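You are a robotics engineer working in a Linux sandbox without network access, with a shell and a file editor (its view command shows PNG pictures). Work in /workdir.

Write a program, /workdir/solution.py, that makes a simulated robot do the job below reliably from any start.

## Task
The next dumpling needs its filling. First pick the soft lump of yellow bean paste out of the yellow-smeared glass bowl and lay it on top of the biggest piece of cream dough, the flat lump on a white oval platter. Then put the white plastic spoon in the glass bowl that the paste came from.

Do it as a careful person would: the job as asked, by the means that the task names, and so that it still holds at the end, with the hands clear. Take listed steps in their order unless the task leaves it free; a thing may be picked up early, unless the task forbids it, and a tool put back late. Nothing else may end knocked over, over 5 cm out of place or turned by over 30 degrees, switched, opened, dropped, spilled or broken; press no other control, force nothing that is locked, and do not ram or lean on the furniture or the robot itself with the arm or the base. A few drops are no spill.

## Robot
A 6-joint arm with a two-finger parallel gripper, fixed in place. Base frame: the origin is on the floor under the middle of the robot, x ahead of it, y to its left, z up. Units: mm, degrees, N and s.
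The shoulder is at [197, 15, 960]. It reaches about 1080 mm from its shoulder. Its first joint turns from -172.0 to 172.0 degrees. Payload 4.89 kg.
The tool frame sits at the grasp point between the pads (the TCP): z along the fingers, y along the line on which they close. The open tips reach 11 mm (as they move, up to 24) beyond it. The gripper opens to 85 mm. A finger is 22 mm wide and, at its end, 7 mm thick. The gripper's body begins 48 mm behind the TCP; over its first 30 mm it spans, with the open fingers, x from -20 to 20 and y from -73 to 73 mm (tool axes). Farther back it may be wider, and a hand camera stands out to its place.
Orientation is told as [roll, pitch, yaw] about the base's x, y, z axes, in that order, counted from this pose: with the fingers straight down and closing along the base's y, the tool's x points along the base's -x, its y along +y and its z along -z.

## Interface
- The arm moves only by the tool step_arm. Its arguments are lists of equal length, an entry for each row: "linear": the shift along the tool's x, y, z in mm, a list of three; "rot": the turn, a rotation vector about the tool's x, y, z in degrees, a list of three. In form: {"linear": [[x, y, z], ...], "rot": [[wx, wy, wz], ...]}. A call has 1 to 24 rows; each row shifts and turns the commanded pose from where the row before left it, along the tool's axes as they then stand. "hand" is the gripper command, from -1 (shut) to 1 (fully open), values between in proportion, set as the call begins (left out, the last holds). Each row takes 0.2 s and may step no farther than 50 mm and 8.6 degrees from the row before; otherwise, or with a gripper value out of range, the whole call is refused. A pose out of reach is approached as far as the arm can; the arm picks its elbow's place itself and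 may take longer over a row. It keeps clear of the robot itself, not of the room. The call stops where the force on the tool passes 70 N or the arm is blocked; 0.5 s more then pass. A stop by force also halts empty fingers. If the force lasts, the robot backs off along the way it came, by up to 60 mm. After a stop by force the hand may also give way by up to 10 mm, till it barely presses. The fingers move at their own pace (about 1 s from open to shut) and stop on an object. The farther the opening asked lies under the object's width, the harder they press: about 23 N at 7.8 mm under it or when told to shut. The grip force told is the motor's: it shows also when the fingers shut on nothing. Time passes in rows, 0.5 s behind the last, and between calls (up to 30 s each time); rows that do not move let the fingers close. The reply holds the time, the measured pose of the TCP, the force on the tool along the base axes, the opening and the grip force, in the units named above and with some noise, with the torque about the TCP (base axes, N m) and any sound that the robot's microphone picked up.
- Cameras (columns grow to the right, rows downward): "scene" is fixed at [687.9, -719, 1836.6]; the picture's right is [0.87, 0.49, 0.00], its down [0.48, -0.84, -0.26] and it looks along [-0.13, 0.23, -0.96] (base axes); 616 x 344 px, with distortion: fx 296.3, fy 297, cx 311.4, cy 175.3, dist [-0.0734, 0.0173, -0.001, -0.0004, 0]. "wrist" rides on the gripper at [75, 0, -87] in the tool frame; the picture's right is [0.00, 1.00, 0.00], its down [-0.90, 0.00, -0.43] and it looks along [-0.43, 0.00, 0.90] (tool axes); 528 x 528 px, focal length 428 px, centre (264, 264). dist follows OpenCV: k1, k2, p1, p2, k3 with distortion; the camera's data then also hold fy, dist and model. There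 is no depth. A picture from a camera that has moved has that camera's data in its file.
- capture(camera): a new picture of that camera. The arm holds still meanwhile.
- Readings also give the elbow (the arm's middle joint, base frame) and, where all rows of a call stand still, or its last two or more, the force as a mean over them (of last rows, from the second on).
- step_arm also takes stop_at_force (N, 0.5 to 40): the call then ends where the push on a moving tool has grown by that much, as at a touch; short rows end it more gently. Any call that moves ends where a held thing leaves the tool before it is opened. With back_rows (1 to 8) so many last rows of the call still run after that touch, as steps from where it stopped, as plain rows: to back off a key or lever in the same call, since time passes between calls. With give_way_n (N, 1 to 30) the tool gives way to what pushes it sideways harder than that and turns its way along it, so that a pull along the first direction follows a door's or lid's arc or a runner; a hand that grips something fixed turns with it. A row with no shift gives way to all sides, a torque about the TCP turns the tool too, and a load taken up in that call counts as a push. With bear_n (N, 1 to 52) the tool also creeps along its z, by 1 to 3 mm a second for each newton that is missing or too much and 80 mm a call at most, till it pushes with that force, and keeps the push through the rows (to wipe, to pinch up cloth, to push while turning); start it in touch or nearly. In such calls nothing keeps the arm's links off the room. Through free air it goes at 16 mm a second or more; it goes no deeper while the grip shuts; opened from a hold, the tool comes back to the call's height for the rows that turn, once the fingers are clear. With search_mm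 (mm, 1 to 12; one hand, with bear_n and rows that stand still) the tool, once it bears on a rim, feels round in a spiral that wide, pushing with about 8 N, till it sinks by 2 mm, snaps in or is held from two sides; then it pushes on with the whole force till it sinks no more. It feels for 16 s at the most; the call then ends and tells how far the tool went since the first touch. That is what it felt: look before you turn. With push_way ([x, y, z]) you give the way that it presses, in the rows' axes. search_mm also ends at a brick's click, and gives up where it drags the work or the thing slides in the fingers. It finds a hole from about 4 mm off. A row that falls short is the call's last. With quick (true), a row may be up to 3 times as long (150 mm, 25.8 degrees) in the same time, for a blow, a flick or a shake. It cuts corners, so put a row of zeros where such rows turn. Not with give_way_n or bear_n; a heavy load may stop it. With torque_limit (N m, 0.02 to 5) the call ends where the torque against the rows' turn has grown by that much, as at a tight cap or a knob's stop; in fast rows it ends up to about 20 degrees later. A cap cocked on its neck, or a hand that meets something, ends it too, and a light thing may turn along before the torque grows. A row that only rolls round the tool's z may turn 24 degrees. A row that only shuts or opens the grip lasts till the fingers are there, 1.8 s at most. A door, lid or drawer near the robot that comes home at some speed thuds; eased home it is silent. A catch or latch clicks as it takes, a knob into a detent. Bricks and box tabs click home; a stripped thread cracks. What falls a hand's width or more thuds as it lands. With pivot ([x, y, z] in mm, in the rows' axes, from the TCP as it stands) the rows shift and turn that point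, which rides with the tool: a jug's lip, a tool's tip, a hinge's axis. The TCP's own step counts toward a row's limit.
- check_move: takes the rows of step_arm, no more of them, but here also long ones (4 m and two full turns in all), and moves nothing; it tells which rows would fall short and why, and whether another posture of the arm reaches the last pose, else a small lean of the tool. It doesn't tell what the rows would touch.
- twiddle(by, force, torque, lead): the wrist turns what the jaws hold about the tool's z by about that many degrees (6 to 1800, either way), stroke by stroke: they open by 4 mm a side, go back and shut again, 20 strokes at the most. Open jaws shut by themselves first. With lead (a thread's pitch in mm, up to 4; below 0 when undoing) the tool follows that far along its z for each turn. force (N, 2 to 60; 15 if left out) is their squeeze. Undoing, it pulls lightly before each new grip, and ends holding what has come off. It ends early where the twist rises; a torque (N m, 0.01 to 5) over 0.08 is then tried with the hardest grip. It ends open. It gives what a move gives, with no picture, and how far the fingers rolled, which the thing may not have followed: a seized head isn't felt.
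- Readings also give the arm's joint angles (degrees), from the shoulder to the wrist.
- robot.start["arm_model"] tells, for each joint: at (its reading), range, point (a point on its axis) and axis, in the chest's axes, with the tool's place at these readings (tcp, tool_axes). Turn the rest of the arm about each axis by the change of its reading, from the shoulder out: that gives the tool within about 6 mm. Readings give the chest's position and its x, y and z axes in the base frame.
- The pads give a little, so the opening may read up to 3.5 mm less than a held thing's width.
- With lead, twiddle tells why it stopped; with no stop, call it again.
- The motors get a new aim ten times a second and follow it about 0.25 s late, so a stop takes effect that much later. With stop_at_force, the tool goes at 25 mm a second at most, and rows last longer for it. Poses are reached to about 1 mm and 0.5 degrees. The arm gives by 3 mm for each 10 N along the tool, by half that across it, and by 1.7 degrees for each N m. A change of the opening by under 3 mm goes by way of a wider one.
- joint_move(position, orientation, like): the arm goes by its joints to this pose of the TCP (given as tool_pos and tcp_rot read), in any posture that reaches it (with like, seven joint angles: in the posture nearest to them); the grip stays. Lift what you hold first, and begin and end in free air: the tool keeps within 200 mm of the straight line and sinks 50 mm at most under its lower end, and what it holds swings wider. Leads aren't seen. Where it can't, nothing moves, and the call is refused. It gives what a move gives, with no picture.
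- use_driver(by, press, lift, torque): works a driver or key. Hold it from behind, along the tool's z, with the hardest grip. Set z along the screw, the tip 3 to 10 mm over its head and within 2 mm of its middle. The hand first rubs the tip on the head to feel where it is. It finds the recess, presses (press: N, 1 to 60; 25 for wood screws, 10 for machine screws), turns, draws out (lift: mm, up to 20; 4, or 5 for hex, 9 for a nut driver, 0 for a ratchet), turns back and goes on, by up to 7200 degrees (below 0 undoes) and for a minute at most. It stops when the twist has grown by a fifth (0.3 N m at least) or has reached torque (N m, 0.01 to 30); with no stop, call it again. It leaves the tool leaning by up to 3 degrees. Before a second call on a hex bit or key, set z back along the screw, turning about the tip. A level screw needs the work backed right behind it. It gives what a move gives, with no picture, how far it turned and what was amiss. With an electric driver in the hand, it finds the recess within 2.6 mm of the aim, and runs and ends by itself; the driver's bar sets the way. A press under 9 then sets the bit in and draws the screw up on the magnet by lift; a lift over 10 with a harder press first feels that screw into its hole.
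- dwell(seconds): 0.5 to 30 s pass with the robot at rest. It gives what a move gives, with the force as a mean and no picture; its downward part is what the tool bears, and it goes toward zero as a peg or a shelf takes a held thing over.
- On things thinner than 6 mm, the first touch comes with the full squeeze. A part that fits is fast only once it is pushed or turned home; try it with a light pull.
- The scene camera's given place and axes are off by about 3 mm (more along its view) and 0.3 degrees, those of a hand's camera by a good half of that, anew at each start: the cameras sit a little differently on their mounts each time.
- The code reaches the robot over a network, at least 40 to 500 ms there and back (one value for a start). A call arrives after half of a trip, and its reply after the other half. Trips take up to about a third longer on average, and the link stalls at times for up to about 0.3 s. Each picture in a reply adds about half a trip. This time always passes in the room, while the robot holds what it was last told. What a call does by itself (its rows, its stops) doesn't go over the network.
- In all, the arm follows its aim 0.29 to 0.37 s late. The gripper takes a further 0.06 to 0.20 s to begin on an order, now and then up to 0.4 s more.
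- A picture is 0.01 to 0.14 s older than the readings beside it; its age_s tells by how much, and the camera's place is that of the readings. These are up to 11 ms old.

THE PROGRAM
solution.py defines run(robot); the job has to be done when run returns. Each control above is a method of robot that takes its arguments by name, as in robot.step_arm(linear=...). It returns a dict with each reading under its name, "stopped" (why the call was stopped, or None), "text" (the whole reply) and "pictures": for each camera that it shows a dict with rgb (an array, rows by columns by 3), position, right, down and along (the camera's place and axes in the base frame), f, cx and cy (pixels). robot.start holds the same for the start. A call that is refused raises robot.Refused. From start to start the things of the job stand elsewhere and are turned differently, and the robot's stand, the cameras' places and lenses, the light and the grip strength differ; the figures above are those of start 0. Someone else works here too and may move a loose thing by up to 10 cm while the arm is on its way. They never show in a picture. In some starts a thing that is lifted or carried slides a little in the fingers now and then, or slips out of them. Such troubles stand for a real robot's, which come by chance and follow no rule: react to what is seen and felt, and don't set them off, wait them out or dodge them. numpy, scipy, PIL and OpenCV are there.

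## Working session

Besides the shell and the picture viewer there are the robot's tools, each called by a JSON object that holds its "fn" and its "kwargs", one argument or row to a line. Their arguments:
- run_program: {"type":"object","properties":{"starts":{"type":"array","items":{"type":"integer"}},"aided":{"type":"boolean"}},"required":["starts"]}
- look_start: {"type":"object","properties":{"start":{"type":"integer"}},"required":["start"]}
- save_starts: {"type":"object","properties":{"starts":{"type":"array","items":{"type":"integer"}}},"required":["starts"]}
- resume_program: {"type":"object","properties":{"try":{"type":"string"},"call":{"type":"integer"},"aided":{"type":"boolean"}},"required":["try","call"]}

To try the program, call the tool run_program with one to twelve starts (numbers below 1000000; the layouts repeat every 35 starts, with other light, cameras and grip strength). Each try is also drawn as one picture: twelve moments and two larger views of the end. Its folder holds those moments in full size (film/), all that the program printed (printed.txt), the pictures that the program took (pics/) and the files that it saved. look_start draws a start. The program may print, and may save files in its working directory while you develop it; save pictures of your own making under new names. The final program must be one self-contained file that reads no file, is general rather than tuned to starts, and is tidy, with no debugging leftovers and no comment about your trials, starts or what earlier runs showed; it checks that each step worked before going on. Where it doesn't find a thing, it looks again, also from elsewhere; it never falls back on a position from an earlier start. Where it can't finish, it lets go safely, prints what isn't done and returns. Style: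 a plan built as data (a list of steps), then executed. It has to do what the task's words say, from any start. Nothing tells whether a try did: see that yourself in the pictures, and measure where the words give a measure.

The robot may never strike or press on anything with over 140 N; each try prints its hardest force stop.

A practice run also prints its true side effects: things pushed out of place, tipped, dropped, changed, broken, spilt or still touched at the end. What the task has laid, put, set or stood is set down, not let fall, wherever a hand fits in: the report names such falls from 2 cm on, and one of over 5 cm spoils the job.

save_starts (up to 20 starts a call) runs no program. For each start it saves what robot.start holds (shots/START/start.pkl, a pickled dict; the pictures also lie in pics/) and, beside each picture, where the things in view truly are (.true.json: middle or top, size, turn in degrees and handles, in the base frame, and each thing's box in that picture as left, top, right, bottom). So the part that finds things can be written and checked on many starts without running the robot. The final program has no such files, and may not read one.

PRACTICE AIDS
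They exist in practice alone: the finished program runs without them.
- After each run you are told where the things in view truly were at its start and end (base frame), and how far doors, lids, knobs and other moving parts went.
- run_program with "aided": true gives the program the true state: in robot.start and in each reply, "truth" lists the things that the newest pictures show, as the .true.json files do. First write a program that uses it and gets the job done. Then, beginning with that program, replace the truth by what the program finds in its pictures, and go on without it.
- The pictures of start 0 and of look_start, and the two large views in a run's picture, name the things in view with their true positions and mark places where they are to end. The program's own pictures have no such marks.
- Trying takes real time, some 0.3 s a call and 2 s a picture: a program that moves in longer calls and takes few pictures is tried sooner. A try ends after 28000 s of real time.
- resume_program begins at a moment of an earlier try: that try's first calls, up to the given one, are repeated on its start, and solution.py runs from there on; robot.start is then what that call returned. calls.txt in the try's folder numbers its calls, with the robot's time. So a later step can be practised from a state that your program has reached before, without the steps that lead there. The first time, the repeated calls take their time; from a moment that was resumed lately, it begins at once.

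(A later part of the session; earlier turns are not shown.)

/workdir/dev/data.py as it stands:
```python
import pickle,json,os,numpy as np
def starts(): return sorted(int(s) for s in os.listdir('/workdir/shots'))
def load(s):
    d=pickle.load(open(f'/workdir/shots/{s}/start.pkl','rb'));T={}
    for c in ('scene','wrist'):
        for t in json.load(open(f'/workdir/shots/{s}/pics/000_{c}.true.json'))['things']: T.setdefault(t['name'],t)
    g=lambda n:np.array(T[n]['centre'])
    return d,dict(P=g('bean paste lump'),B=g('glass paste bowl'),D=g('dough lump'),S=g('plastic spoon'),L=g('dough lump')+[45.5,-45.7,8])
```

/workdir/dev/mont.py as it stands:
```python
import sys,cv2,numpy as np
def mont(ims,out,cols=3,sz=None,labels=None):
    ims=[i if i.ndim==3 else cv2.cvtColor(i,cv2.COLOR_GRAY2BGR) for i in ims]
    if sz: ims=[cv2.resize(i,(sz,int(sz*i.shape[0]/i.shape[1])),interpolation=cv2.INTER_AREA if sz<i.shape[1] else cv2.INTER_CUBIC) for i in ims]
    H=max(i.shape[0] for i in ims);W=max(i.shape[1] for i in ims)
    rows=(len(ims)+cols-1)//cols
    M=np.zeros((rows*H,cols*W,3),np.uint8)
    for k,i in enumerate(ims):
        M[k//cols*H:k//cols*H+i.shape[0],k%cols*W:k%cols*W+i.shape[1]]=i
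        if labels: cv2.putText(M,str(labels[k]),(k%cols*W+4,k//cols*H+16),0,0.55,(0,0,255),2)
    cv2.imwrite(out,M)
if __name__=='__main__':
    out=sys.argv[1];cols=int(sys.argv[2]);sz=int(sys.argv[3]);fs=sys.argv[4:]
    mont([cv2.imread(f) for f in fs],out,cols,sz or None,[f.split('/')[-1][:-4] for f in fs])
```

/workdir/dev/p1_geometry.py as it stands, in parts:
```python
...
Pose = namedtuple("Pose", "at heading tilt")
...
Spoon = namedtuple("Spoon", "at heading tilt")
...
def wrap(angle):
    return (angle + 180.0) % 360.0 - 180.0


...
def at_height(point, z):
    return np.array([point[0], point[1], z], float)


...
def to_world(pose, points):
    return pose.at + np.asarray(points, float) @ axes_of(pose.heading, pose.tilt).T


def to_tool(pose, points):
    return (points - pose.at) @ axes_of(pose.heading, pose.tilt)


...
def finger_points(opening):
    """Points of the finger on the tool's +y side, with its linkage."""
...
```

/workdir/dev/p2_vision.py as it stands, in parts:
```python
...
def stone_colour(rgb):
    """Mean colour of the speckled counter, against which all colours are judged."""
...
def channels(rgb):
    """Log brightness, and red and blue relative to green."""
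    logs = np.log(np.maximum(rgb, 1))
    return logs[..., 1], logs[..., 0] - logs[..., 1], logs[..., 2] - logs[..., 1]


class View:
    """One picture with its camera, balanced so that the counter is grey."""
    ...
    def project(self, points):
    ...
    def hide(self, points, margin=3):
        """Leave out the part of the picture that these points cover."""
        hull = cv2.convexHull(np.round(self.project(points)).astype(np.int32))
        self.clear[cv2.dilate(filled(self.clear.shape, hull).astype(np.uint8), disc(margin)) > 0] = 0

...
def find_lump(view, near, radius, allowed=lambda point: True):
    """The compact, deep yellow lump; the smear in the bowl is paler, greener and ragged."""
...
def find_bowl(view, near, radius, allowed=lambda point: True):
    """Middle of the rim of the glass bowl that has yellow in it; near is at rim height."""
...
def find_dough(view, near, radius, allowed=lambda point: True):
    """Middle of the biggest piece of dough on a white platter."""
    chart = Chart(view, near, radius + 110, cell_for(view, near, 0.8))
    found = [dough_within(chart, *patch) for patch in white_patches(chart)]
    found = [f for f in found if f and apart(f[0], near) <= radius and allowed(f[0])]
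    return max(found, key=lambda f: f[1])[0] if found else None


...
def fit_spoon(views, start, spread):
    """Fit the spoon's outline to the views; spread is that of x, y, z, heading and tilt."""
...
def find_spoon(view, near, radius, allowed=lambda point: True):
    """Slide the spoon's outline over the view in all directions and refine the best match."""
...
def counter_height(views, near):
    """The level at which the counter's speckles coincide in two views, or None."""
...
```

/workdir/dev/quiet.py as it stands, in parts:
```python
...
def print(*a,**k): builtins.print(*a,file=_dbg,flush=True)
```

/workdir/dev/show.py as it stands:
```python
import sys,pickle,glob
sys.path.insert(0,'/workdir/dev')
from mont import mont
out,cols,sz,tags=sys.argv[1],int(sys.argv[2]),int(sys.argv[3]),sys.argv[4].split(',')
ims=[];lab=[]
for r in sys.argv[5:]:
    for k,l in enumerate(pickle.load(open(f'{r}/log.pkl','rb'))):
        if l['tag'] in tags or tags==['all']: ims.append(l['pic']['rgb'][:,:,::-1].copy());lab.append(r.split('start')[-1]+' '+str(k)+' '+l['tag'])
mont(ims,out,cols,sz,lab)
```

View /workdir/start0/pics/000_scene.png

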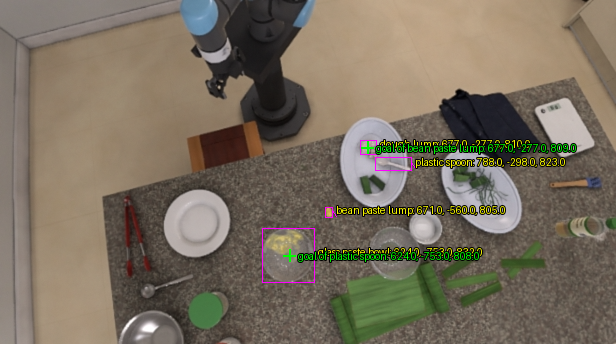

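```bash
cd /workdir; cat > /tmp/t1.py <<'EOF'
import sys,time; sys.path.insert(0,'/workdir/dev')
exec(open('/workdir/dev/p1_geometry.py').read()+open('/workdir/dev/p2_vision.py').read())
from data import starts,load
np.set_printoptions(precision=2,suppress=True,linewidth=200)
d,T=load(44);p=d['pictures']['scene'];v=View(p,stone_colour(p['rgb']))
u=np.round(v.project(T['P'])).astype(int);print(u,stone_colour(p['rgb']))
crop=p['rgb'][u[1]-30:u[1]+30,u[0]-30:u[0]+30]
cv2.imwrite('/tmp/a.png',cv2.resize(crop[:,:,::-1],None,fx=8,fy=8,interpolation=cv2.INTER_NEAREST))
l,r,b=channels(v.rgb[u[1]-6:u[1]+7,u[0]-6:u[0]+7]);print(r);print(b)
EOF
python3 /tmp/t1.py
cat > dev/ev_wrist.py <<'EOF'
import sys,time,pickle,glob; sys.path.insert(0,'/workdir/dev')
exec(open('/workdir/dev/p1_geometry.py').read()+open('/workdir/dev/p2_vision.py').read())
np.set_printoptions(precision=1,suppress=True,linewidth=200)
PA,DO,SP,BO='bean paste lump','dough lump','plastic spoon','glass paste bowl'
for r in sorted(glob.glob('/workdir/runs/011_start*')):
    log=pickle.load(open(r+'/log.pkl','rb')); L={l['tag']:l for l in log}
    stone=stone_colour(L['P1']['pic']['rgb'])
    print(r,stone.round(3).tolist(),[stone_colour(L[k]['pic']['rgb']).round(2).tolist() for k in ('P2','S1','B1')])
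    def V(tag):
        l=L[tag];v=View(l['pic'],stone);rpy=l['rpy']
        R=Rotation.from_euler("xyz", rpy, degrees=True).as_matrix() @ np.diag([-1.0,1,-1])
        f=finger_points(l['width'])
        for s in (1,-1): v.hide(l['p']+(f*[1,s,1])@R.T)
        return v
    c=lambda tag,n:np.array(L[tag]['truth'][n]['centre'],float)
    if 'C' in sys.argv[1]: print(' counter',counter_height([V('P1'),V('P2')],c('P1',PA)+[0,0,20]))
    if 'P' in sys.argv[1]:
        for t in ('P1','P2','P3','P4','P5','Pheld','D1','D3','D4','Dlaid','S1','S2','End'):
            f=find_lump(V(t),c(t,PA),60); print(' ',t,None if f is None else (f.at-c(t,PA),np.array(cv2.minAreaRect(f.outline[:,:2].astype(np.float32))[1])),end='')
        print()
    if 'D' in sys.argv[1]:
        for t in ('D1','D2','D3','Dlaid','S1','S2','End'):
            f=find_dough(V(t),c(t,DO)+[0,0,2],60); print(' ',t,None if f is None else (f-c(t,DO))[:2],end='')
        print()
    if 'B' in sys.argv[1]:
        for t in ('B1','B2','B3','B5','B6'):
            f=find_bowl(V(t),at_height(c(t,BO),864),60); print(' ',t,None if f is None else (f-c(t,BO))[:2],end='')
        print()
    if 'S' in sys.argv[1]:
        for ts in (('S1',),('S2',),('S1','S2'),('S3',),('S4',),('Sheld',),('B3',),('B5',),('B6',)):
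            tr=L[ts[0]]['truth'][SP];vs=[V(t) for t in ts];t0=time.time()
            f=find_spoon(vs[0],c(ts[0],SP),60)
            sc=0
            if f is not None: f,sc=fit_spoon(vs,f,(3,3,5,2,3))
            print('   ',ts,None if f is None else (f.at-c(ts[0],SP),round(wrap(f.heading-tr['yaw']-180),1),round(f.tilt-tr['tilt'],1),round(sc,2)),round(time.time()-t0,1))
EOF
python3 dev/ev_wrist.py CPDB
```

```text
[267 223] [1.1  1.   0.85]
[[-0.02 -0.02 -0.   -0.01 -0.02 -0.03 -0.01  0.04  0.01  0.02 -0.   -0.02 -0.  ]
 [-0.04 -0.02 -0.02 -0.02 -0.02 -0.02  0.03  0.01  0.01  0.03 -0.01  0.01  0.  ]
 [-0.02 -0.02 -0.01 -0.02  0.02  0.02  0.04  0.05  0.05  0.04 -0.02  0.    0.  ]
 [-0.01  0.01  0.08  0.12  0.1   0.08  0.12  0.11  0.16  0.1   0.04  0.01 -0.  ]
 [ 0.04  0.06  0.06  0.05  0.05  0.03  0.03  0.04  0.04  0.03  0.03  0.02  0.  ]
 [ 0.03  0.02  0.04  0.05  0.08  0.07  0.06  0.06  0.05  0.05  0.06 -0.01 -0.  ]
 [ 0.01  0.04  0.06  0.07  0.09  0.1   0.07  0.07  0.05  0.06  0.1   0.04  0.  ]
 [ 0.03  0.04  0.06  0.06  0.08  0.09  0.07  0.06  0.05  0.07  0.08  0.02 -0.01]
 [ 0.04  0.04  0.06  0.06  0.07  0.06  0.06  0.04  0.03  0.1   0.06  0.01  0.01]
 [ 0.03  0.02  0.03  0.04  0.05  0.08  0.08  0.08  0.08  0.03 -0.    0.01 -0.  ]
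 [ 0.04  0.03  0.04  0.09  0.14  0.14  0.09  0.05  0.02 -0.01  0.01  0.01 -0.02]
 [ 0.01  0.02  0.02  0.06  0.07  0.04 -0.01 -0.02  0.01  0.01  0.02 -0.01 -0.  ]
 [ 0.   -0.01 -0.    0.   -0.01  0.01  0.01  0.    0.01  0.01 -0.02 -0.02 -0.02]]
[[ 0.01  0.01 -0.07 -0.01 -0.02  0.01 -0.01 -0.02 -0.   -0.02 -0.03  0.02 -0.04]
 [ 0.03  0.01 -0.03 -0.01 -0.06 -0.01 -0.04  0.01  0.01 -0.04  0.   -0.02 -0.03]
 [-0.   -0.02 -0.05 -0.03 -0.14 -0.12 -0.16 -0.11 -0.1  -0.09  0.02 -0.03  0.  ]
 [-0.09 -0.13 -0.44 -0.7  -0.61 -0.48 -0.77 -0.61 -0.85 -0.46 -0.18 -0.08  0.03]
 [-0.35 -0.51 -0.43 -0.37 -0.42 -0.32 -0.34 -0.37 -0.3  -0.24 -0.28 -0.07 -0.01]
 [-0.35 -0.34 -0.41 -0.47 -0.62 -0.6  -0.56 -0.54 -0.41 -0.4  -0.38 -0.04 -0.02]
 [-0.28 -0.48 -0.63 -0.6  -0.73 -0.75 -0.59 -0.57 -0.44 -0.44 -0.72 -0.12  0.  ]
 [-0.36 -0.49 -0.62 -0.62 -0.71 -0.72 -0.61 -0.51 -0.37 -0.48 -0.53 -0.12 -0.  ]
 [-0.38 -0.43 -0.56 -0.52 -0.54 -0.48 -0.48 -0.4  -0.33 -0.64 -0.26 -0.07 -0.07]
 [-0.31 -0.26 -0.36 -0.37 -0.38 -0.55 -0.53 -0.53 -0.53 -0.22  0.01 -0.02 -0.03]
 [-0.31 -0.34 -0.36 -0.58 -0.81 -0.67 -0.32 -0.26 -0.12 -0.04 -0.02 -0.02  0.02]
 [-0.09 -0.16 -0.15 -0.24 -0.27 -0.12 -0.01 -0.01 -0.03 -0.07 -0.03  0.01 -0.01]
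 [-0.03 -0.04 -0.05 -0.03 -0.   -0.01 -0.01 -0.03 -0.04 -0.07 -0.01  0.    0.01]]
/workdir/runs/011_start12 [1.0019999742507935, 1.0, 0.9480000138282776] [[1.0, 1.0, 0.949999988079071], [1.0, 1.0, 0.9599999785423279], [1.0, 1.0, 0.949999988079071]]
 counter 804.5
  P1 (array([-0.6, -0.1,  0. ]), array([21.6, 36.8]))  P2 (array([-1.1, -0.9,  0. ]), array([21.6, 36.6]))  P3 (array([-0.5, -0.3,  0. ]), array([25.9, 36.7]))  P4 (array([-1.6, -1.4,  0. ]), array([29.9, 37.3]))  P5 (array([-0.8, -0.2,  0. ]), array([33.9, 24. ]))  Pheld (array([-1.2,  2.1,  0. ]), array([30.5, 20.5]))  D1 None  D3 None  D4 None  Dlaid None  S1 None  S2 None  End None
  D1 [-2.3 -0.7]  D2 [-2.9 -0.2]  D3 None  Dlaid None  S1 None  S2 None  End [-2.5 -0.9]
  B1 [-0.5 -0.5]  B2 [-0.5  0.5]  B3 None  B5 [-0.5 -0.5]  B6 [-0.5 -0.5]
/workdir/runs/011_start16 [1.0789999961853027, 1.0, 0.8579999804496765] [[1.0800000429153442, 1.0, 0.8600000143051147], [1.0800000429153442, 1.0, 0.8799999952316284], [1.0800000429153442, 1.0, 0.8600000143051147]]
 counter 804.0
  P1 (array([-0.8, -0.3,  0. ]), array([21.9, 37.1]))  P2 (array([-1. , -1.3,  0. ]), array([21.8, 37.7]))  P3 (array([-0.9, -0.6,  0. ]), array([21.6, 37.8]))  P4 (array([-0.7, -1.1,  0. ]), array([21.4, 38.9]))  P5 (array([-0.3, -0.2,  0. ]), array([15.1, 40.8]))  Pheld (array([ 0.6, -0.8,  0. ]), array([14. , 39.7]))  D1 (array([ 0.2, -0.6,  0. ]), array([13.8, 39.3]))  D3 (array([ 0.5, -0.3,  0. ]), array([14. , 39.3]))  D4 (array([ 0.4, -0.9,  0. ]), array([14.2, 40.7]))  Dlaid (array([-1.4, -0.8,  0. ]), array([17.3, 37.5]))  S1 (array([-2., -2.,  0.]), array([17.3, 35. ]))  S2 (array([-1.4, -3.3,  0. ]), array([18. , 33.2]))  End (array([-1.5, -1.6,  0. ]), array([17. , 36.1]))
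  D1 [-4.9 -2.1]  D2 [-4.9 -2.1]  D3 [-3.3  8.8]  Dlaid [-4.8 -2.5]  S1 None  S2 None  End [-3.9 -3.4]
  B1 None  B2 None  B3 None  B5 [-2.5 -1.5]  B6 [-2.5 -1.5]
/workdir/runs/011_start2 [1.0290000438690186, 1.0, 0.8970000147819519] [[1.0299999713897705, 1.0, 0.8999999761581421], [1.0199999809265137, 1.0, 0.9200000166893005], [1.0299999713897705, 1.0, 0.8999999761581421]]
 counter 795.5
  P1 (array([-0.4, -0.8,  0. ]), array([21.2, 35.7]))  P2 (array([0.3, 0.1, 0. ]), array([20.9, 35.4]))  P3 (array([-0.5, -0.3,  0. ]), array([20.4, 35.4]))  P4 (array([-1.8,  0.8,  0. ]), array([19.6, 35.7]))  P5 (array([-1. ,  1.9,  0. ]), array([13.9, 38.2]))  Pheld (array([-0.9,  1.5,  0. ]), array([13.3, 36.5]))  D1 (array([-0.5,  1.1,  0. ]), array([13.6, 36.1]))  D3 (array([-1.5,  1. ,  0. ]), array([13.5, 36.1]))  D4 (array([-0.9,  1.7,  0. ]), array([13.3, 37.1]))  Dlaid (array([ 0.1, -0.2,  0. ]), array([16.6, 35.7]))  S1 (array([ 2.5, -1.2,  0. ]), array([16.7, 35.4]))  S2 (array([2.5, 0.1, 0. ]), array([16.9, 35.1]))  End (array([-0.3,  0.1,  0. ]), array([17.1, 35.3]))
  D1 [-2.2 -1.2]  D2 [-1.5 -0.1]  D3 None  Dlaid [-3.  -0.7]  S1 None  S2 None  End [-2.3 -2.2]
  B1 None  B2 [-0.5 -3.5]  B3 None  B5 [3.5 1.5]  B6 [-0.5 -3.5]
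/workdir/runs/011_start20 [1.065999984741211, 1.0, 0.8759999871253967] [[1.0700000524520874, 1.0, 0.8799999952316284], [1.059999942779541, 1.0, 0.8999999761581421], [1.059999942779541, 1.0, 0.8799999952316284]]
 counter 800.5
  P1 (array([2.7, 0.7, 0. ]), array([21.6, 35.7]))  P2 (array([2.4, 0.7, 0. ]), array([21.6, 35.9]))  P3 (array([ 0.3, -0.7,  0. ]), array([24.9, 36.3]))  P4 (array([-0.3, -1.1,  0. ]), array([28.1, 37.7]))  P5 (array([-0.2,  1.9,  0. ]), array([35.3, 21.4]))  Pheld (array([0.2, 3.2, 0. ]), array([21., 31.]))  D1 None  D3 None  D4 None  Dlaid None  S1 None  S2 None  End None
  D1 [-2.1 -2.2]  D2 [-2.3 -2.2]  D3 None  Dlaid None  S1 None  S2 None  End [ 0.7 -0.4]
  B1 None  B2 [ 3.5 -0.5]  B3 [ 3.5 -0.5]  B5 [ 2.5 -0.5]  B6 [ 2.5 -1.5]
/workdir/runs/011_start45 [1.034999966621399, 1.0, 0.9509999752044678] [[1.0299999713897705, 1.0, 0.949999988079071], [1.0299999713897705, 1.0, 0.9599999785423279], [1.0299999713897705, 1.0, 0.949999988079071]]
 counter 798.0
  P1 (array([ 0.3, -2.1,  0. ]), array([21.6, 35.7]))  P2 (array([ 0.7, -1.7,  0. ]), array([20.9, 35.9]))  P3 (array([ 1.5, -1.2,  0. ]), array([21.5, 35.3]))  P4 None  P5 (array([8.5, 1.4, 0. ]), array([11. , 24.9]))  Pheld (array([0.7, 0.3, 0. ]), array([30.9, 21.9]))  D1 (array([ 0.1, -0.4,  0. ]), array([29.8, 21.7]))  D3 (array([ 0.8, -0.4,  0. ]), array([29.7, 21.5]))  D4 (array([ 0.7, -0.6,  0. ]), array([30.4, 21.5]))  Dlaid (array([ 2.2, -0.7,  0. ]), array([21.2, 31.5]))  S1 (array([ 3. , -1.7,  0. ]), array([20.9, 32.5]))  S2 (array([ 3.4, -0.8,  0. ]), array([21.9, 31.5]))  End (array([ 1.8, -1.5,  0. ]), array([20.7, 32.4]))
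  D1 [-0.8 -2.3]  D2 [-1.1 -1.6]  D3 None  Dlaid [-1.  -4.6]  S1 None  S2 None  End [-1.3 -4.7]
  B1 [ 3.5 -1.5]  B2 [ 1.5 -4.5]  B3 [-0.5 -5.5]  B5 [ 3.5 -3.5]  B6 [ 2.5 -3.5]
/workdir/runs/011_start49 [1.062000036239624, 1.0, 0.8960000276565552] [[1.059999942779541, 1.0, 0.8999999761581421], [1.059999942779541, 1.0, 0.9100000262260437], [1.059999942779541, 1.0, 0.8999999761581421]]
 counter 798.5
  P1 (array([0.5, 0.6, 0. ]), array([21.2, 35.4]))  P2 (array([0.6, 0.9, 0. ]), array([21.4, 35.7]))  P3 (array([1.9, 1.1, 0. ]), array([19.3, 35.2]))  P4 None  P5 None  Pheld (array([2.7, 1.9, 0. ]), array([20.4, 24.7]))  D1 None  D3 None  D4 None  Dlaid None  S1 None  S2 None  End None
  D1 [-2.8 -0.3]  D2 [-3.2  0.4]  D3 None  Dlaid None  S1 None  S2 None  End [-2.7  0.8]
  B1 [1.5 2.5]  B2 [1.5 0.5]  B3 None  B5 [ 2.5 -0.5]  B6 [2.5 0.5]
```

View /tmp/a.png

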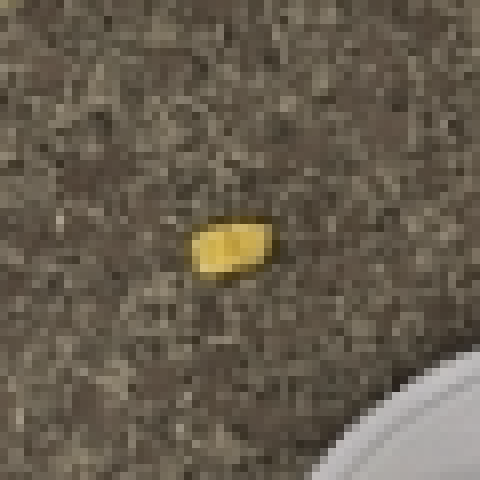

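```bash
cd /workdir; python3 dev/ev_wrist.py S | grep -v runs/; python3 dev/show.py /tmp/a.png 6 260 B1,B2,B3 runs/011_start{12,16,2,20,45,49}
```

```text
    ('S1',) (array([-0.7,  0.3,  2.9]), np.float64(0.3), np.float64(-11.7), 0.93) 0.8
    ('S2',) (array([-1.4, -0.9,  5.4]), np.float64(-0.6), np.float64(-3.1), 0.93) 0.8
    ('S1', 'S2') (array([-0.6, -0.2,  6.9]), np.float64(-1.1), np.float64(-8.1), 0.88) 1.0
    ('S3',) (array([-2. , -0.9,  4.2]), np.float64(0.1), np.float64(0.6), 0.92) 0.9
    ('S4',) (array([-2.5, -0.6,  6.4]), np.float64(-0.2), np.float64(0.1), 0.92) 0.9
    ('Sheld',) (array([-2.5, -2.2, -0.3]), np.float64(-1.3), np.float64(-13.8), 0.72) 0.8
    ('B3',) None 0.5
    ('B5',) (array([-2.7,  1. ,  6.3]), np.float64(-0.6), np.float64(0.7), 0.87) 0.7
    ('B6',) (array([-2.3,  0.8,  4.8]), np.float64(-0.3), np.float64(4.0), 0.88) 0.7
    ('S1',) (array([-1.5, -1.8,  1.7]), np.float64(0.3), np.float64(-9.7), 0.94) 0.7
    ('S2',) (array([-2.4, -2. ,  6.6]), np.float64(-0.0), np.float64(-0.7), 0.93) 0.7
    ('S1', 'S2') (array([-1.3, -2.2,  4.7]), np.float64(-0.9), np.float64(-6.6), 0.9) 1.0
    ('S3',) (array([-0.3, -2.5,  2.1]), np.float64(0.6), np.float64(1.7), 0.91) 0.9
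    ('S4',) None 0.7
    ('Sheld',) None 0.8
    ('B3',) None 0.7
    ('B5',) (array([-6.3,  4. ,  4.4]), np.float64(-0.2), np.float64(-8.2), 0.58) 1.0
    ('B6',) (array([-6.1,  3.9,  4.4]), np.float64(-0.1), np.float64(-11.4), 0.75) 1.0
    ('S1',) (array([ 2.4, -0.4, -7.8]), np.float64(-0.7), np.float64(-17.6), 0.95) 1.1
    ('S2',) (array([ 2.5, -1.2, -3.6]), np.float64(0.0), np.float64(0.0), 0.94) 1.0
    ('S1', 'S2') (array([ 3. , -0.7, -2.5]), np.float64(-1.8), np.float64(-9.0), 0.86) 1.3
    ('S3',) (array([ 5.2,  1. , -2.9]), np.float64(0.1), np.float64(0.9), 0.93) 1.0
    ('S4',) (array([ 4.7,  0.6, -2.8]), np.float64(-0.1), np.float64(1.2), 0.93) 1.1
    ('Sheld',) (array([ 1.6, -1. ,  0.5]), np.float64(-2.2), np.float64(3.9), 0.7) 1.1
    ('B3',) (array([-0.3, -1.5,  0.5]), np.float64(-2.3), np.float64(2.5), 0.6) 1.0
    ('B5',) (array([ 1. , -1. ,  2.6]), np.float64(0.6), np.float64(-0.6), 0.89) 0.7
    ('B6',) (array([ 1.1, -1.1,  1.9]), np.float64(0.6), np.float64(0.3), 0.92) 0.6
    ('S1',) (array([ 3.4,  0.5, -3.6]), np.float64(-0.1), np.float64(-14.2), 0.96) 0.8
    ('S2',) (array([1.5, 0.6, 4.6]), np.float64(-0.0), np.float64(0.2), 0.96) 0.7
    ('S1', 'S2') (array([3.6, 0.1, 1.4]), np.float64(-1.3), np.float64(-9.4), 0.86) 1.2
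    ('S3',) (array([1.8, 1.3, 2.7]), np.float64(0.0), np.float64(1.4), 0.95) 0.8
    ('S4',) (array([1.2, 1.6, 4.5]), np.float64(-0.7), np.float64(0.6), 0.94) 0.7
    ('Sheld',) (array([50.6,  7.4, -3.5]), np.float64(-2.1), np.float64(-12.7), 0.54) 0.8
    ('B3',) (array([-0.4,  2.9,  3.6]), np.float64(2.1), np.float64(-9.8), 0.61) 0.8
    ('B5',) (array([1.1, 1. , 6.1]), np.float64(-0.7), np.float64(0.9), 0.92) 0.6
    ('B6',) (array([0.5, 1.7, 8.1]), np.float64(-0.6), np.float64(1.1), 0.94) 0.5
    ('S1',) (array([ 3.4, -2.8, -6.3]), np.float64(-0.1), np.float64(-15.5), 0.94) 0.5
    ('S2',) (array([ 2.6, -3.2, -1.5]), np.float64(-0.4), np.float64(-1.6), 0.93) 0.5
    ('S1', 'S2') (array([ 3.8, -3.1, -2.1]), np.float64(-1.5), np.float64(-9.8), 0.84) 0.7
    ('S3',) (array([ 5. , -1.9, -1.9]), np.float64(-0.0), np.float64(1.1), 0.92) 0.5
    ('S4',) (array([ 4.4, -1.7, -0. ]), np.float64(-0.1), np.float64(0.6), 0.92) 0.5
    ('Sheld',) (array([ 3.1, -2.4, -2. ]), np.float64(-1.1), np.float64(-11.6), 0.7) 0.5
    ('B3',) (array([-0.4, -2.6,  3. ]), np.float64(-1.9), np.float64(8.5), 0.55) 0.4
    ('B5',) (array([ 0.5, -2.8,  2. ]), np.float64(-1.0), np.float64(-1.0), 0.85) 0.4
    ('B6',) (array([-0. , -2.6,  1.3]), np.float64(-1.1), np.float64(-0.7), 0.88) 0.4
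    ('S1',) (array([ 2. ,  0.1, -7.7]), np.float64(-0.1), np.float64(-15.4), 0.95) 0.5
    ('S2',) (array([ 0. , -0.5,  0.2]), np.float64(-0.2), np.float64(0.3), 0.96) 0.5
    ('S1', 'S2') (array([ 2.1, -0.4, -1.2]), np.float64(-1.3), np.float64(-10.1), 0.83) 0.7
    ('S3',) (array([ 2.2,  0.6, -0.9]), np.float64(-0.2), np.float64(1.1), 0.93) 0.6
    ('S4',) (array([1.9, 0.3, 0.1]), np.float64(-0.3), np.float64(1.3), 0.92) 0.5
    ('Sheld',) (array([0. , 1.3, 1.5]), np.float64(1.0), np.float64(1.2), 0.73) 0.5
    ('B3',) (array([ 1.9, -0.6, -3.3]), np.float64(2.2), np.float64(-5.7), 0.59) 0.5
    ('B5',) (array([-0.1, -0. ,  3.1]), np.float64(-0.1), np.float64(-1.1), 0.92) 0.4
    ('B6',) (array([-0.4,  0.3,  3.5]), np.float64(0.1), np.float64(-3.3), 0.91) 0.4
```

View /tmp/a.png

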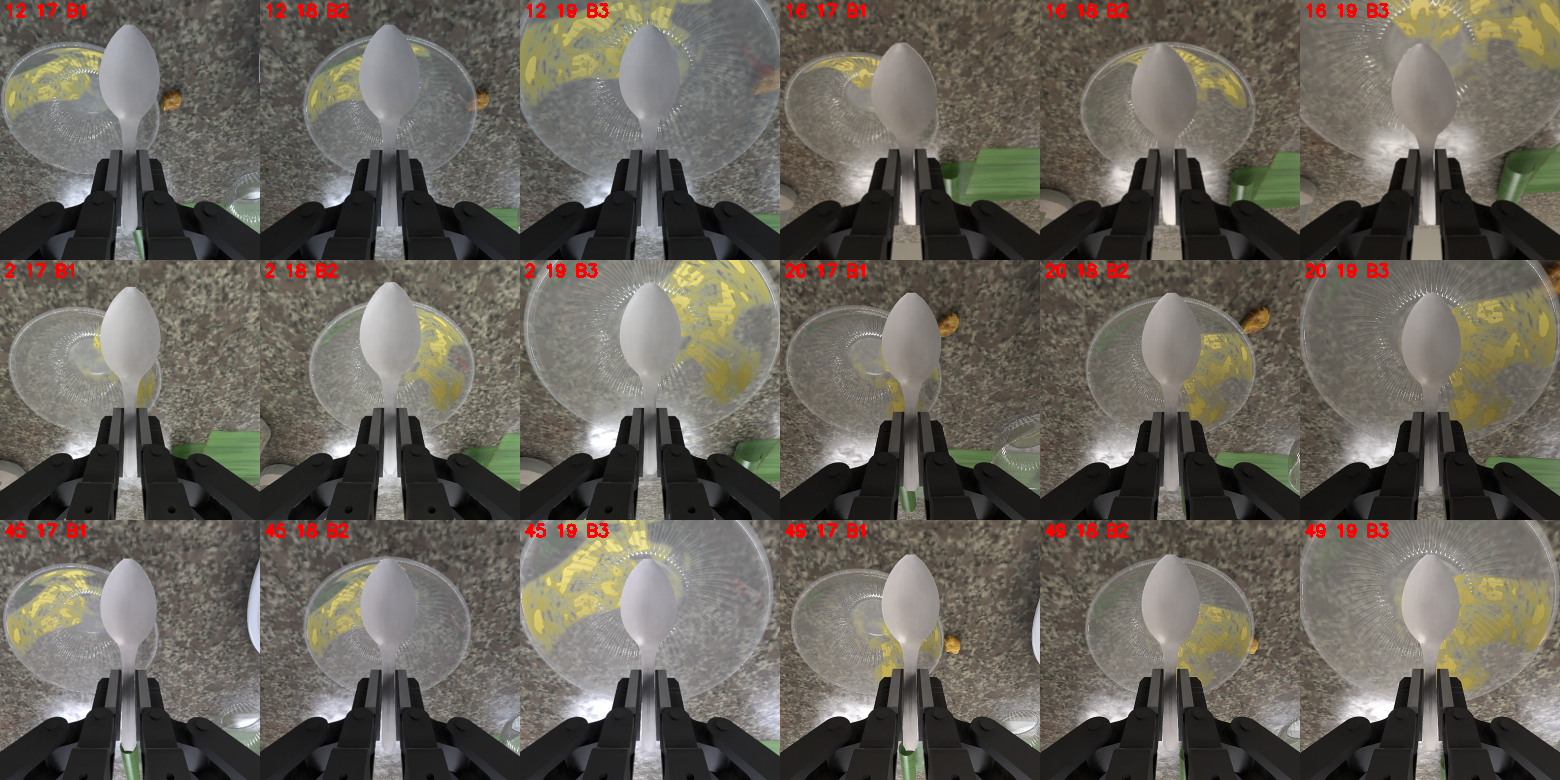

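```bash
cd /workdir; python3 - <<'EOF'
import sys; sys.path.insert(0,'dev')
from data import *
np.set_printoptions(precision=2,suppress=True,linewidth=200)
for s in (0,7):
    d,T=load(s); print({k:v for k,v in d.items() if k not in('pictures','text','arm_model')}); print(d['arm_model'])
for s in range(0,35):
    d,T=load(s); th=json.load(open(f'shots/{s}/pics/000_scene.true.json'))['things']
    print(s,T['P'],T['B']-T['P'],d['tool_pos'])
print(json.load(open(f'shots/0/pics/000_scene.true.json'))['things'])
EOF
```

```text
{'stopped': None, 'time_s': 0.0, 'tool_pos': [237.9, -407.7, 1060.4], 'tcp_rot': [0.0, 0.0, 0.0], 'force': [0.0, 1.3, -0.1], 'torque': [0.02, -0.01, 0.03], 'grip_width': 85.2, 'grip_force': 0.0, 'joint angles': [-84.0, -8.1, 0.0, 109.6, 101.5, 90.0, -84.0], 'elbow': [58.9, 58.4, 1382.5], 'chest position': [0.0, -0.1, 959.9], 'chest axes': [[1.0, 0.0, 0.0], [0.0, 1.0, 0.0], [0.0, 0.0, 1.0]]}
{'at': [-83.96, -8.11, 0.0, 109.62, 101.52, 90.0, -83.96], 'range': [[-170.0, 170.0], [-95.0, 112.0], [0.0, 0.0], [2.0, 164.0], [-66.0, 273.0], [-170.0, 170.0], [-175.0, 175.0]], 'point': [[60.0, 0.0, 0.0], [197.2, 14.5, 0.0], [197.2, 14.5, 0.0], [60.7, 60.4, 420.7], [101.1, -321.6, 342.5], [227.3, -308.3, 342.5], [237.9, -407.7, 242.5]], 'axis': [[0.0, 0.0, 1.0], [0.9945, 0.1052, 0.0], [0.0, 0.0, 0.0], [0.9945, 0.1052, 0.0], [-0.9945, -0.1052, 0.0], [-0.1052, 0.9945, -0.0001], [0.0, -0.0001, -1.0]], 'slides': [False, False, False, False, False, False, False], 'tcp': [237.9, -407.7, 100.5], 'tool_axes': [[-1.0, 0.0, 0.0], [0.0, 1.0, -0.0001], [0.0, -0.0001, -1.0]]}
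{'stopped': None, 'time_s': 0.0, 'tool_pos': [572.6, 118.8, 1089.9], 'tcp_rot': [0.0, 0.0, 0.0], 'force': [0.1, 0.0, -0.2], 'torque': [-0.02, 0.02, -0.01], 'grip_width': 85.2, 'grip_force': 0.0, 'joint angles': [-1.7, 2.7, 0.0, 95.0, 97.8, 90.0, -1.8], 'elbow': [78.4, 5.0, 1387.0], 'chest position': [-0.1, -0.1, 960.0], 'chest axes': [[1.0, 0.0002, 0.0], [-0.0002, 1.0, 0.0], [0.0, 0.0, 1.0]]}
{'at': [-1.75, 2.74, 0.0, 95.02, 97.77, 89.98, -1.76], 'range': [[-170.0, 170.0], [-95.0, 112.0], [0.0, 0.0], [2.0, 164.0], [-66.0, 273.0], [-170.0, 170.0], [-175.0, 175.0]], 'point': [[60.0, 0.0, 0.0], [64.2, 137.9, 0.0], [64.2, 137.9, 0.0], [80.5, 6.4, 424.5], [468.7, -5.5, 371.6], [472.6, 121.5, 371.6], [572.6, 118.4, 271.7]], 'axis': [[0.0, 0.0, 1.0], [0.0305, 0.9995, 0.0], [0.0, 0.0, 0.0], [0.0305, 0.9995, 0.0], [-0.0305, -0.9995, 0.0], [-0.9995, 0.0305, -0.0003], [0.0003, 0.0003, -1.0]], 'slides': [False, False, False, False, False, False, False], 'tcp': [572.6, 118.5, 129.6], 'tool_axes': [[-1.0, -0.0001, -0.0003], [-0.0001, 1.0, 0.0003], [0.0003, 0.0003, -1.0]]}
0 [ 671. -560.  805.] [ -47. -193.   27.] [237.9, -407.7, 1060.4]
1 [ 635. -524.  805.] [-112.  -96.   27.] [515.3, -217.4, 1119.5]
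2 [ 777. -524.  805.] [ -80. -193.   27.] [589.8, 99.5, 1044.9]
3 [ 706. -524.  805.] [ -28. -203.   27.] [178.3, -431.4, 1074.3]
4 [ 741. -489.  805.] [ -64. -190.   27.] [328.6, -422.9, 1032.1]
5 [ 706. -595.  805.] [ -33. -124.   27.] [571.6, 94.2, 1077.0]
6 [ 671. -560.  805.] [-130. -129.   27.] [157.5, -596.0, 1077.2]
7 [ 671. -489.  805.] [ -73. -104.   27.] [572.6, 118.8, 1089.9]
8 [ 706. -595.  805.] [-91. -77.  27.] [355.7, -281.1, 1054.6]
9 [ 741. -560.  805.] [ -83. -193.   27.] [258.4, -392.6, 1104.3]
10 [ 671. -489.  805.] [-96. -50.  27.] [211.6, -398.2, 1105.5]
11 [ 741. -560.  805.] [ -14. -199.   27.] [532.7, -113.9, 1025.1]
12 [ 706. -595.  805.] [-87. -63.  27.] [286.2, -368.5, 1099.4]
13 [ 706. -524.  805.] [-174. -119.   27.] [328.2, -339.1, 1104.5]
14 [ 741. -489.  805.] [-103.  -50.   27.] [367.6, -345.8, 1029.6]
15 [ 741. -489.  805.] [ -64. -113.   27.] [272.5, -560.2, 1025.8]
16 [ 741. -560.  805.] [ -37. -199.   27.] [139.3, -584.9, 1108.1]
17 [ 706. -524.  805.] [-127. -108.   27.] [295.1, -559.9, 1025.5]
18 [ 635. -524.  805.] [ -39. -162.   27.] [545.0, -145.9, 1041.4]
19 [ 741. -560.  805.] [ -20. -120.   27.] [478.0, -341.7, 1043.7]
20 [ 706. -525.  805.] [-36. -96.  27.] [559.7, -30.9, 1064.8]
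21 [ 741. -489.  805.] [ -48. -222.   27.] [560.1, 17.7, 1056.6]
22 [ 741. -489.  805.] [-128. -159.   27.] [442.8, -251.8, 1075.9]
23 [ 741. -560.  805.] [ -96. -133.   27.] [596.1, -141.5, 1054.9]
24 [ 671. -560.  805.] [-102.  -66.   27.] [559.6, -32.2, 1048.8]
25 [ 741. -560.  805.] [ -15. -135.   27.] [551.1, -74.3, 1039.5]
26 [ 706. -524.  805.] [-155.  -90.   27.] [380.4, -272.2, 1058.1]
27 [ 671. -489.  805.] [-186.  -48.   27.] [550.6, -311.7, 1020.5]
28 [ 635. -524.  805.] [  -7. -167.   27.] [443.5, -97.3, 1051.1]
29 [ 706. -524.  805.] [ -77. -177.   27.] [524.0, -240.1, 1078.0]
30 [ 671. -489.  805.] [ -44. -166.   27.] [401.6, -266.2, 1104.2]
31 [ 706. -525.  805.] [ -22. -160.   27.] [480.2, -309.3, 1024.5]
32 [ 671. -489.  805.] [  21. -174.   27.] [447.7, -232.6, 1099.3]
33 [ 706. -524.  805.] [ -15. -203.   27.] [626.4, 8.3, 1055.6]
34 [ 706. -524.  805.] [ -81. -157.   27.] [415.1, -275.7, 1096.3]
[{'name': 'bean paste lump', 'centre': [671.0, -560.0, 805.0], 'corners': [[686.0, -565.0, 802.0], [668.0, -545.0, 805.0], [656.0, -549.0, 806.0], [677.0, -576.0, 803.0]], 'top_z': 812.0, 'box': [325, 207, 332, 217]}, {'name': 'dough lump', 'centre': [677.0, -277.0, 810.0], 'corners': [[685.0, -306.0, 810.0], [702.0, -256.0, 809.0], [672.0, -252.0, 810.0], [655.0, -293.0, 810.0]], 'top_z': 817.0, 'box': [360, 140, 376, 154]}, {'name': 'plastic spoon', 'centre': [788.0, -298.0, 823.0], 'size': [129.0, 30.0, 12.0], 'yaw': -174.0, 'tilt': 14, 'foot_top_z': [801.0, 844.0], 'box': [375, 157, 411, 170]}, {'name': 'glass paste bowl', 'centre': [624.0, -753.0, 832.0], 'size': [169.0, 169.0, 64.0], 'yaw': -28.0, 'tilt': 0, 'foot_top_z': [800.0, 864.0], 'box': [262, 228, 314, 282]}, {'name': 'leaf shred', 'centre': [512.0, -459.0, 801.0], 'corners': [[519.0, -459.0, 801.0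], [520.0, -453.0, 801.0], [501.0, -464.0, 801.0], [501.0, -464.0, 801.0]], 'top_z': 801.0}, {'name': 'leaf shred', 'centre': [518.0, -468.0, 801.0], 'corners': [[529.0, -461.0, 801.0], [528.0, -456.0, 801.0], [502.0, -474.0, 801.0], [505.0, -475.0, 801.0]], 'top_z': 801.0}]
```

```bash
cd /workdir; cat > /tmp/t2.py <<'EOF'
import sys,time,pickle,glob; sys.path.insert(0,'/workdir/dev')
exec(open('/workdir/dev/p1_geometry.py').read()+open('/workdir/dev/p2_vision.py').read())
np.set_printoptions(precision=1,suppress=True,linewidth=200)
PA,DO,SP,BO='bean paste lump','dough lump','plastic spoon','glass paste bowl'
for r in sorted(glob.glob('/workdir/runs/011_start*')):
    log=pickle.load(open(r+'/log.pkl','rb')); L={l['tag']:l for l in log}
    stone=stone_colour(L['P1']['pic']['rgb'])
    def V(tag):
        l=L[tag];v=View(l['pic'],stone);rpy=l['rpy']
        R=Rotation.from_euler("xyz", rpy, degrees=True).as_matrix() @ np.diag([-1.0,1,-1])
        f=finger_points(l['width'])
        for s in (1,-1): v.hide(l['p']+(f*[1,s,1])@R.T)
        return v
    c=lambda tag,n:np.array(L[tag]['truth'][n]['centre'],float)
    def err(f,sc,t):
        tr=L[t]['truth'][SP]; return f"{f.at-c(t,SP)} {wrap(f.heading-tr['yaw']-180):.1f} {f.tilt-tr['tilt']:.1f} {sc:.2f}"
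    vs=[V('S1'),V('S2')]
    f0=find_spoon(vs[0],c('S1',SP),60)
    print(r[-8:],'two', err(*fit_spoon(vs,f0._replace(tilt=7.),(3,3,10,2,10)),'S1'), '|',err(*fit_spoon(vs,f0._replace(tilt=14.),(3,3,10,2,10)),'S1'))
    P=lambda t:Pose(np.array(L[t]['p']),L[t]['rpy'][2],-L[t]['rpy'][1])
    tr=L['S4']['truth'][SP]; loc=to_tool(P('S4'),c('S4',SP)); rel=tr['tilt']-P('S4').tilt
    for t in ('Sheld','B2','B3'):
        e=Spoon(to_world(P(t),loc),P(t).heading,P(t).tilt+rel)
        print('   ',t,'expected',err(e,0,t),'fit',err(*fit_spoon([V(t)],e,(4,4,4,1.5,5)),t))
EOF
python3 /tmp/t2.py
```

```text
_start12 two [-1.7 -0.3  7.4] -0.4 -2.7 0.93 | [-2.  -0.2  7.7] -0.2 -1.7 0.93
    Sheld expected [0.5 0.1 0.3] -0.1 0.0 0.00 fit [-3.  -2.2  6. ] -1.9 1.3 0.69
    B2 expected [ 0.1  0.1 -0.3] -0.4 0.0 0.00 fit [-2.8  0.2  1.7] -2.0 -9.7 0.66
    B3 expected [ 0.3 -0.2  0.7] -0.5 -0.1 0.00 fit [-3.1  1.   2.1] -2.2 -8.9 0.56
_start16 two [-2.4 -2.   6.1] 0.0 -1.1 0.93 | [-2.7 -2.   6.6] 0.2 -0.4 0.93
    Sheld expected [-0.2 -3.1  0.4] -2.1 0.0 0.00 fit [-3.8 -3.1  5.5] -1.7 1.4 0.80
    B2 expected [-2.8 -2.1  0.9] -1.7 -1.3 0.00 fit [-4.5  0.5  6.7] -1.0 0.9 0.68
    B3 expected [-3.  -1.4  0.6] -1.7 0.0 0.00 fit [-2.2 -4.1 -0.3] 0.7 6.8 0.55
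1_start2 two [ 2.6 -0.6 -1.9] -0.6 -2.4 0.93 | [ 2.4 -0.6 -1.8] -0.4 -1.5 0.93
    Sheld expected [3.  1.4 0.8] 0.1 1.0 0.00 fit [ 1.8 -0.8  0.4] -2.1 3.9 0.73
    B2 expected [ 6.5 -6.1  1. ] -0.1 4.0 0.00 fit [ 0.4 -2.8 -0.4] -2.4 5.5 0.71
    B3 expected [ 6.7 -6.3  1.8] -0.3 4.1 0.00 fit [ 0.1 -2.  -0.3] -2.1 2.5 0.62
_start20 two [2.1 0.2 2.8] -0.4 -1.5 0.96 | [1.9 0.3 3. ] -0.3 -1.0 0.96
    Sheld expected [-0.2  0.9 -0.6] -0.2 0.0 0.00 fit [-0.8  2.2  5.5] 1.4 2.2 0.77
    B2 expected [ 1.2 -0.4  0.4] -0.3 2.0 0.00 fit [1.1 1.8 4.3] 1.3 3.2 0.81
    B3 expected [ 1.5 -1.2  0.9] -0.3 1.9 0.00 fit [0.9 1.8 6.6] 1.4 3.8 0.80
_start45 two [ 2.5 -3.  -0.8] -0.4 -2.0 0.93 | [ 2.4 -3.  -0.6] -0.4 -1.7 0.93
    Sheld expected [ 0.3 -0.5  0.7] -0.1 0.0 0.00 fit [ 2.6 -2.3  2.6] -1.2 -0.4 0.78
    B2 expected [-0.3 -0.1 -0.1] -0.9 0.1 0.00 fit [-0.1 -2.7  1.8] -2.8 4.3 0.63
    B3 expected [-0.2 -0.3  0.3] 0.1 0.1 0.00 fit [-0.2 -2.7  2.7] -1.7 8.2 0.56
_start49 two [ 0.6 -0.3  0.5] -0.6 -2.1 0.95 | [ 0.4 -0.3  0.8] -0.4 -1.3 0.95
    Sheld expected [ 0.2  0.  -0.1] -0.9 0.0 0.00 fit [-0.4  1.1  2.5] 0.7 3.6 0.75
    B2 expected [ 0.7 -0.2  0. ] -0.2 0.9 0.00 fit [ 1.3  0.7 -2.9] 1.8 -4.7 0.67
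    B3 expected [ 0.6 -0.7  0.4] -0.1 1.0 0.00 fit [ 2.1 -1.  -6.3] 2.1 -11.3 0.58
```

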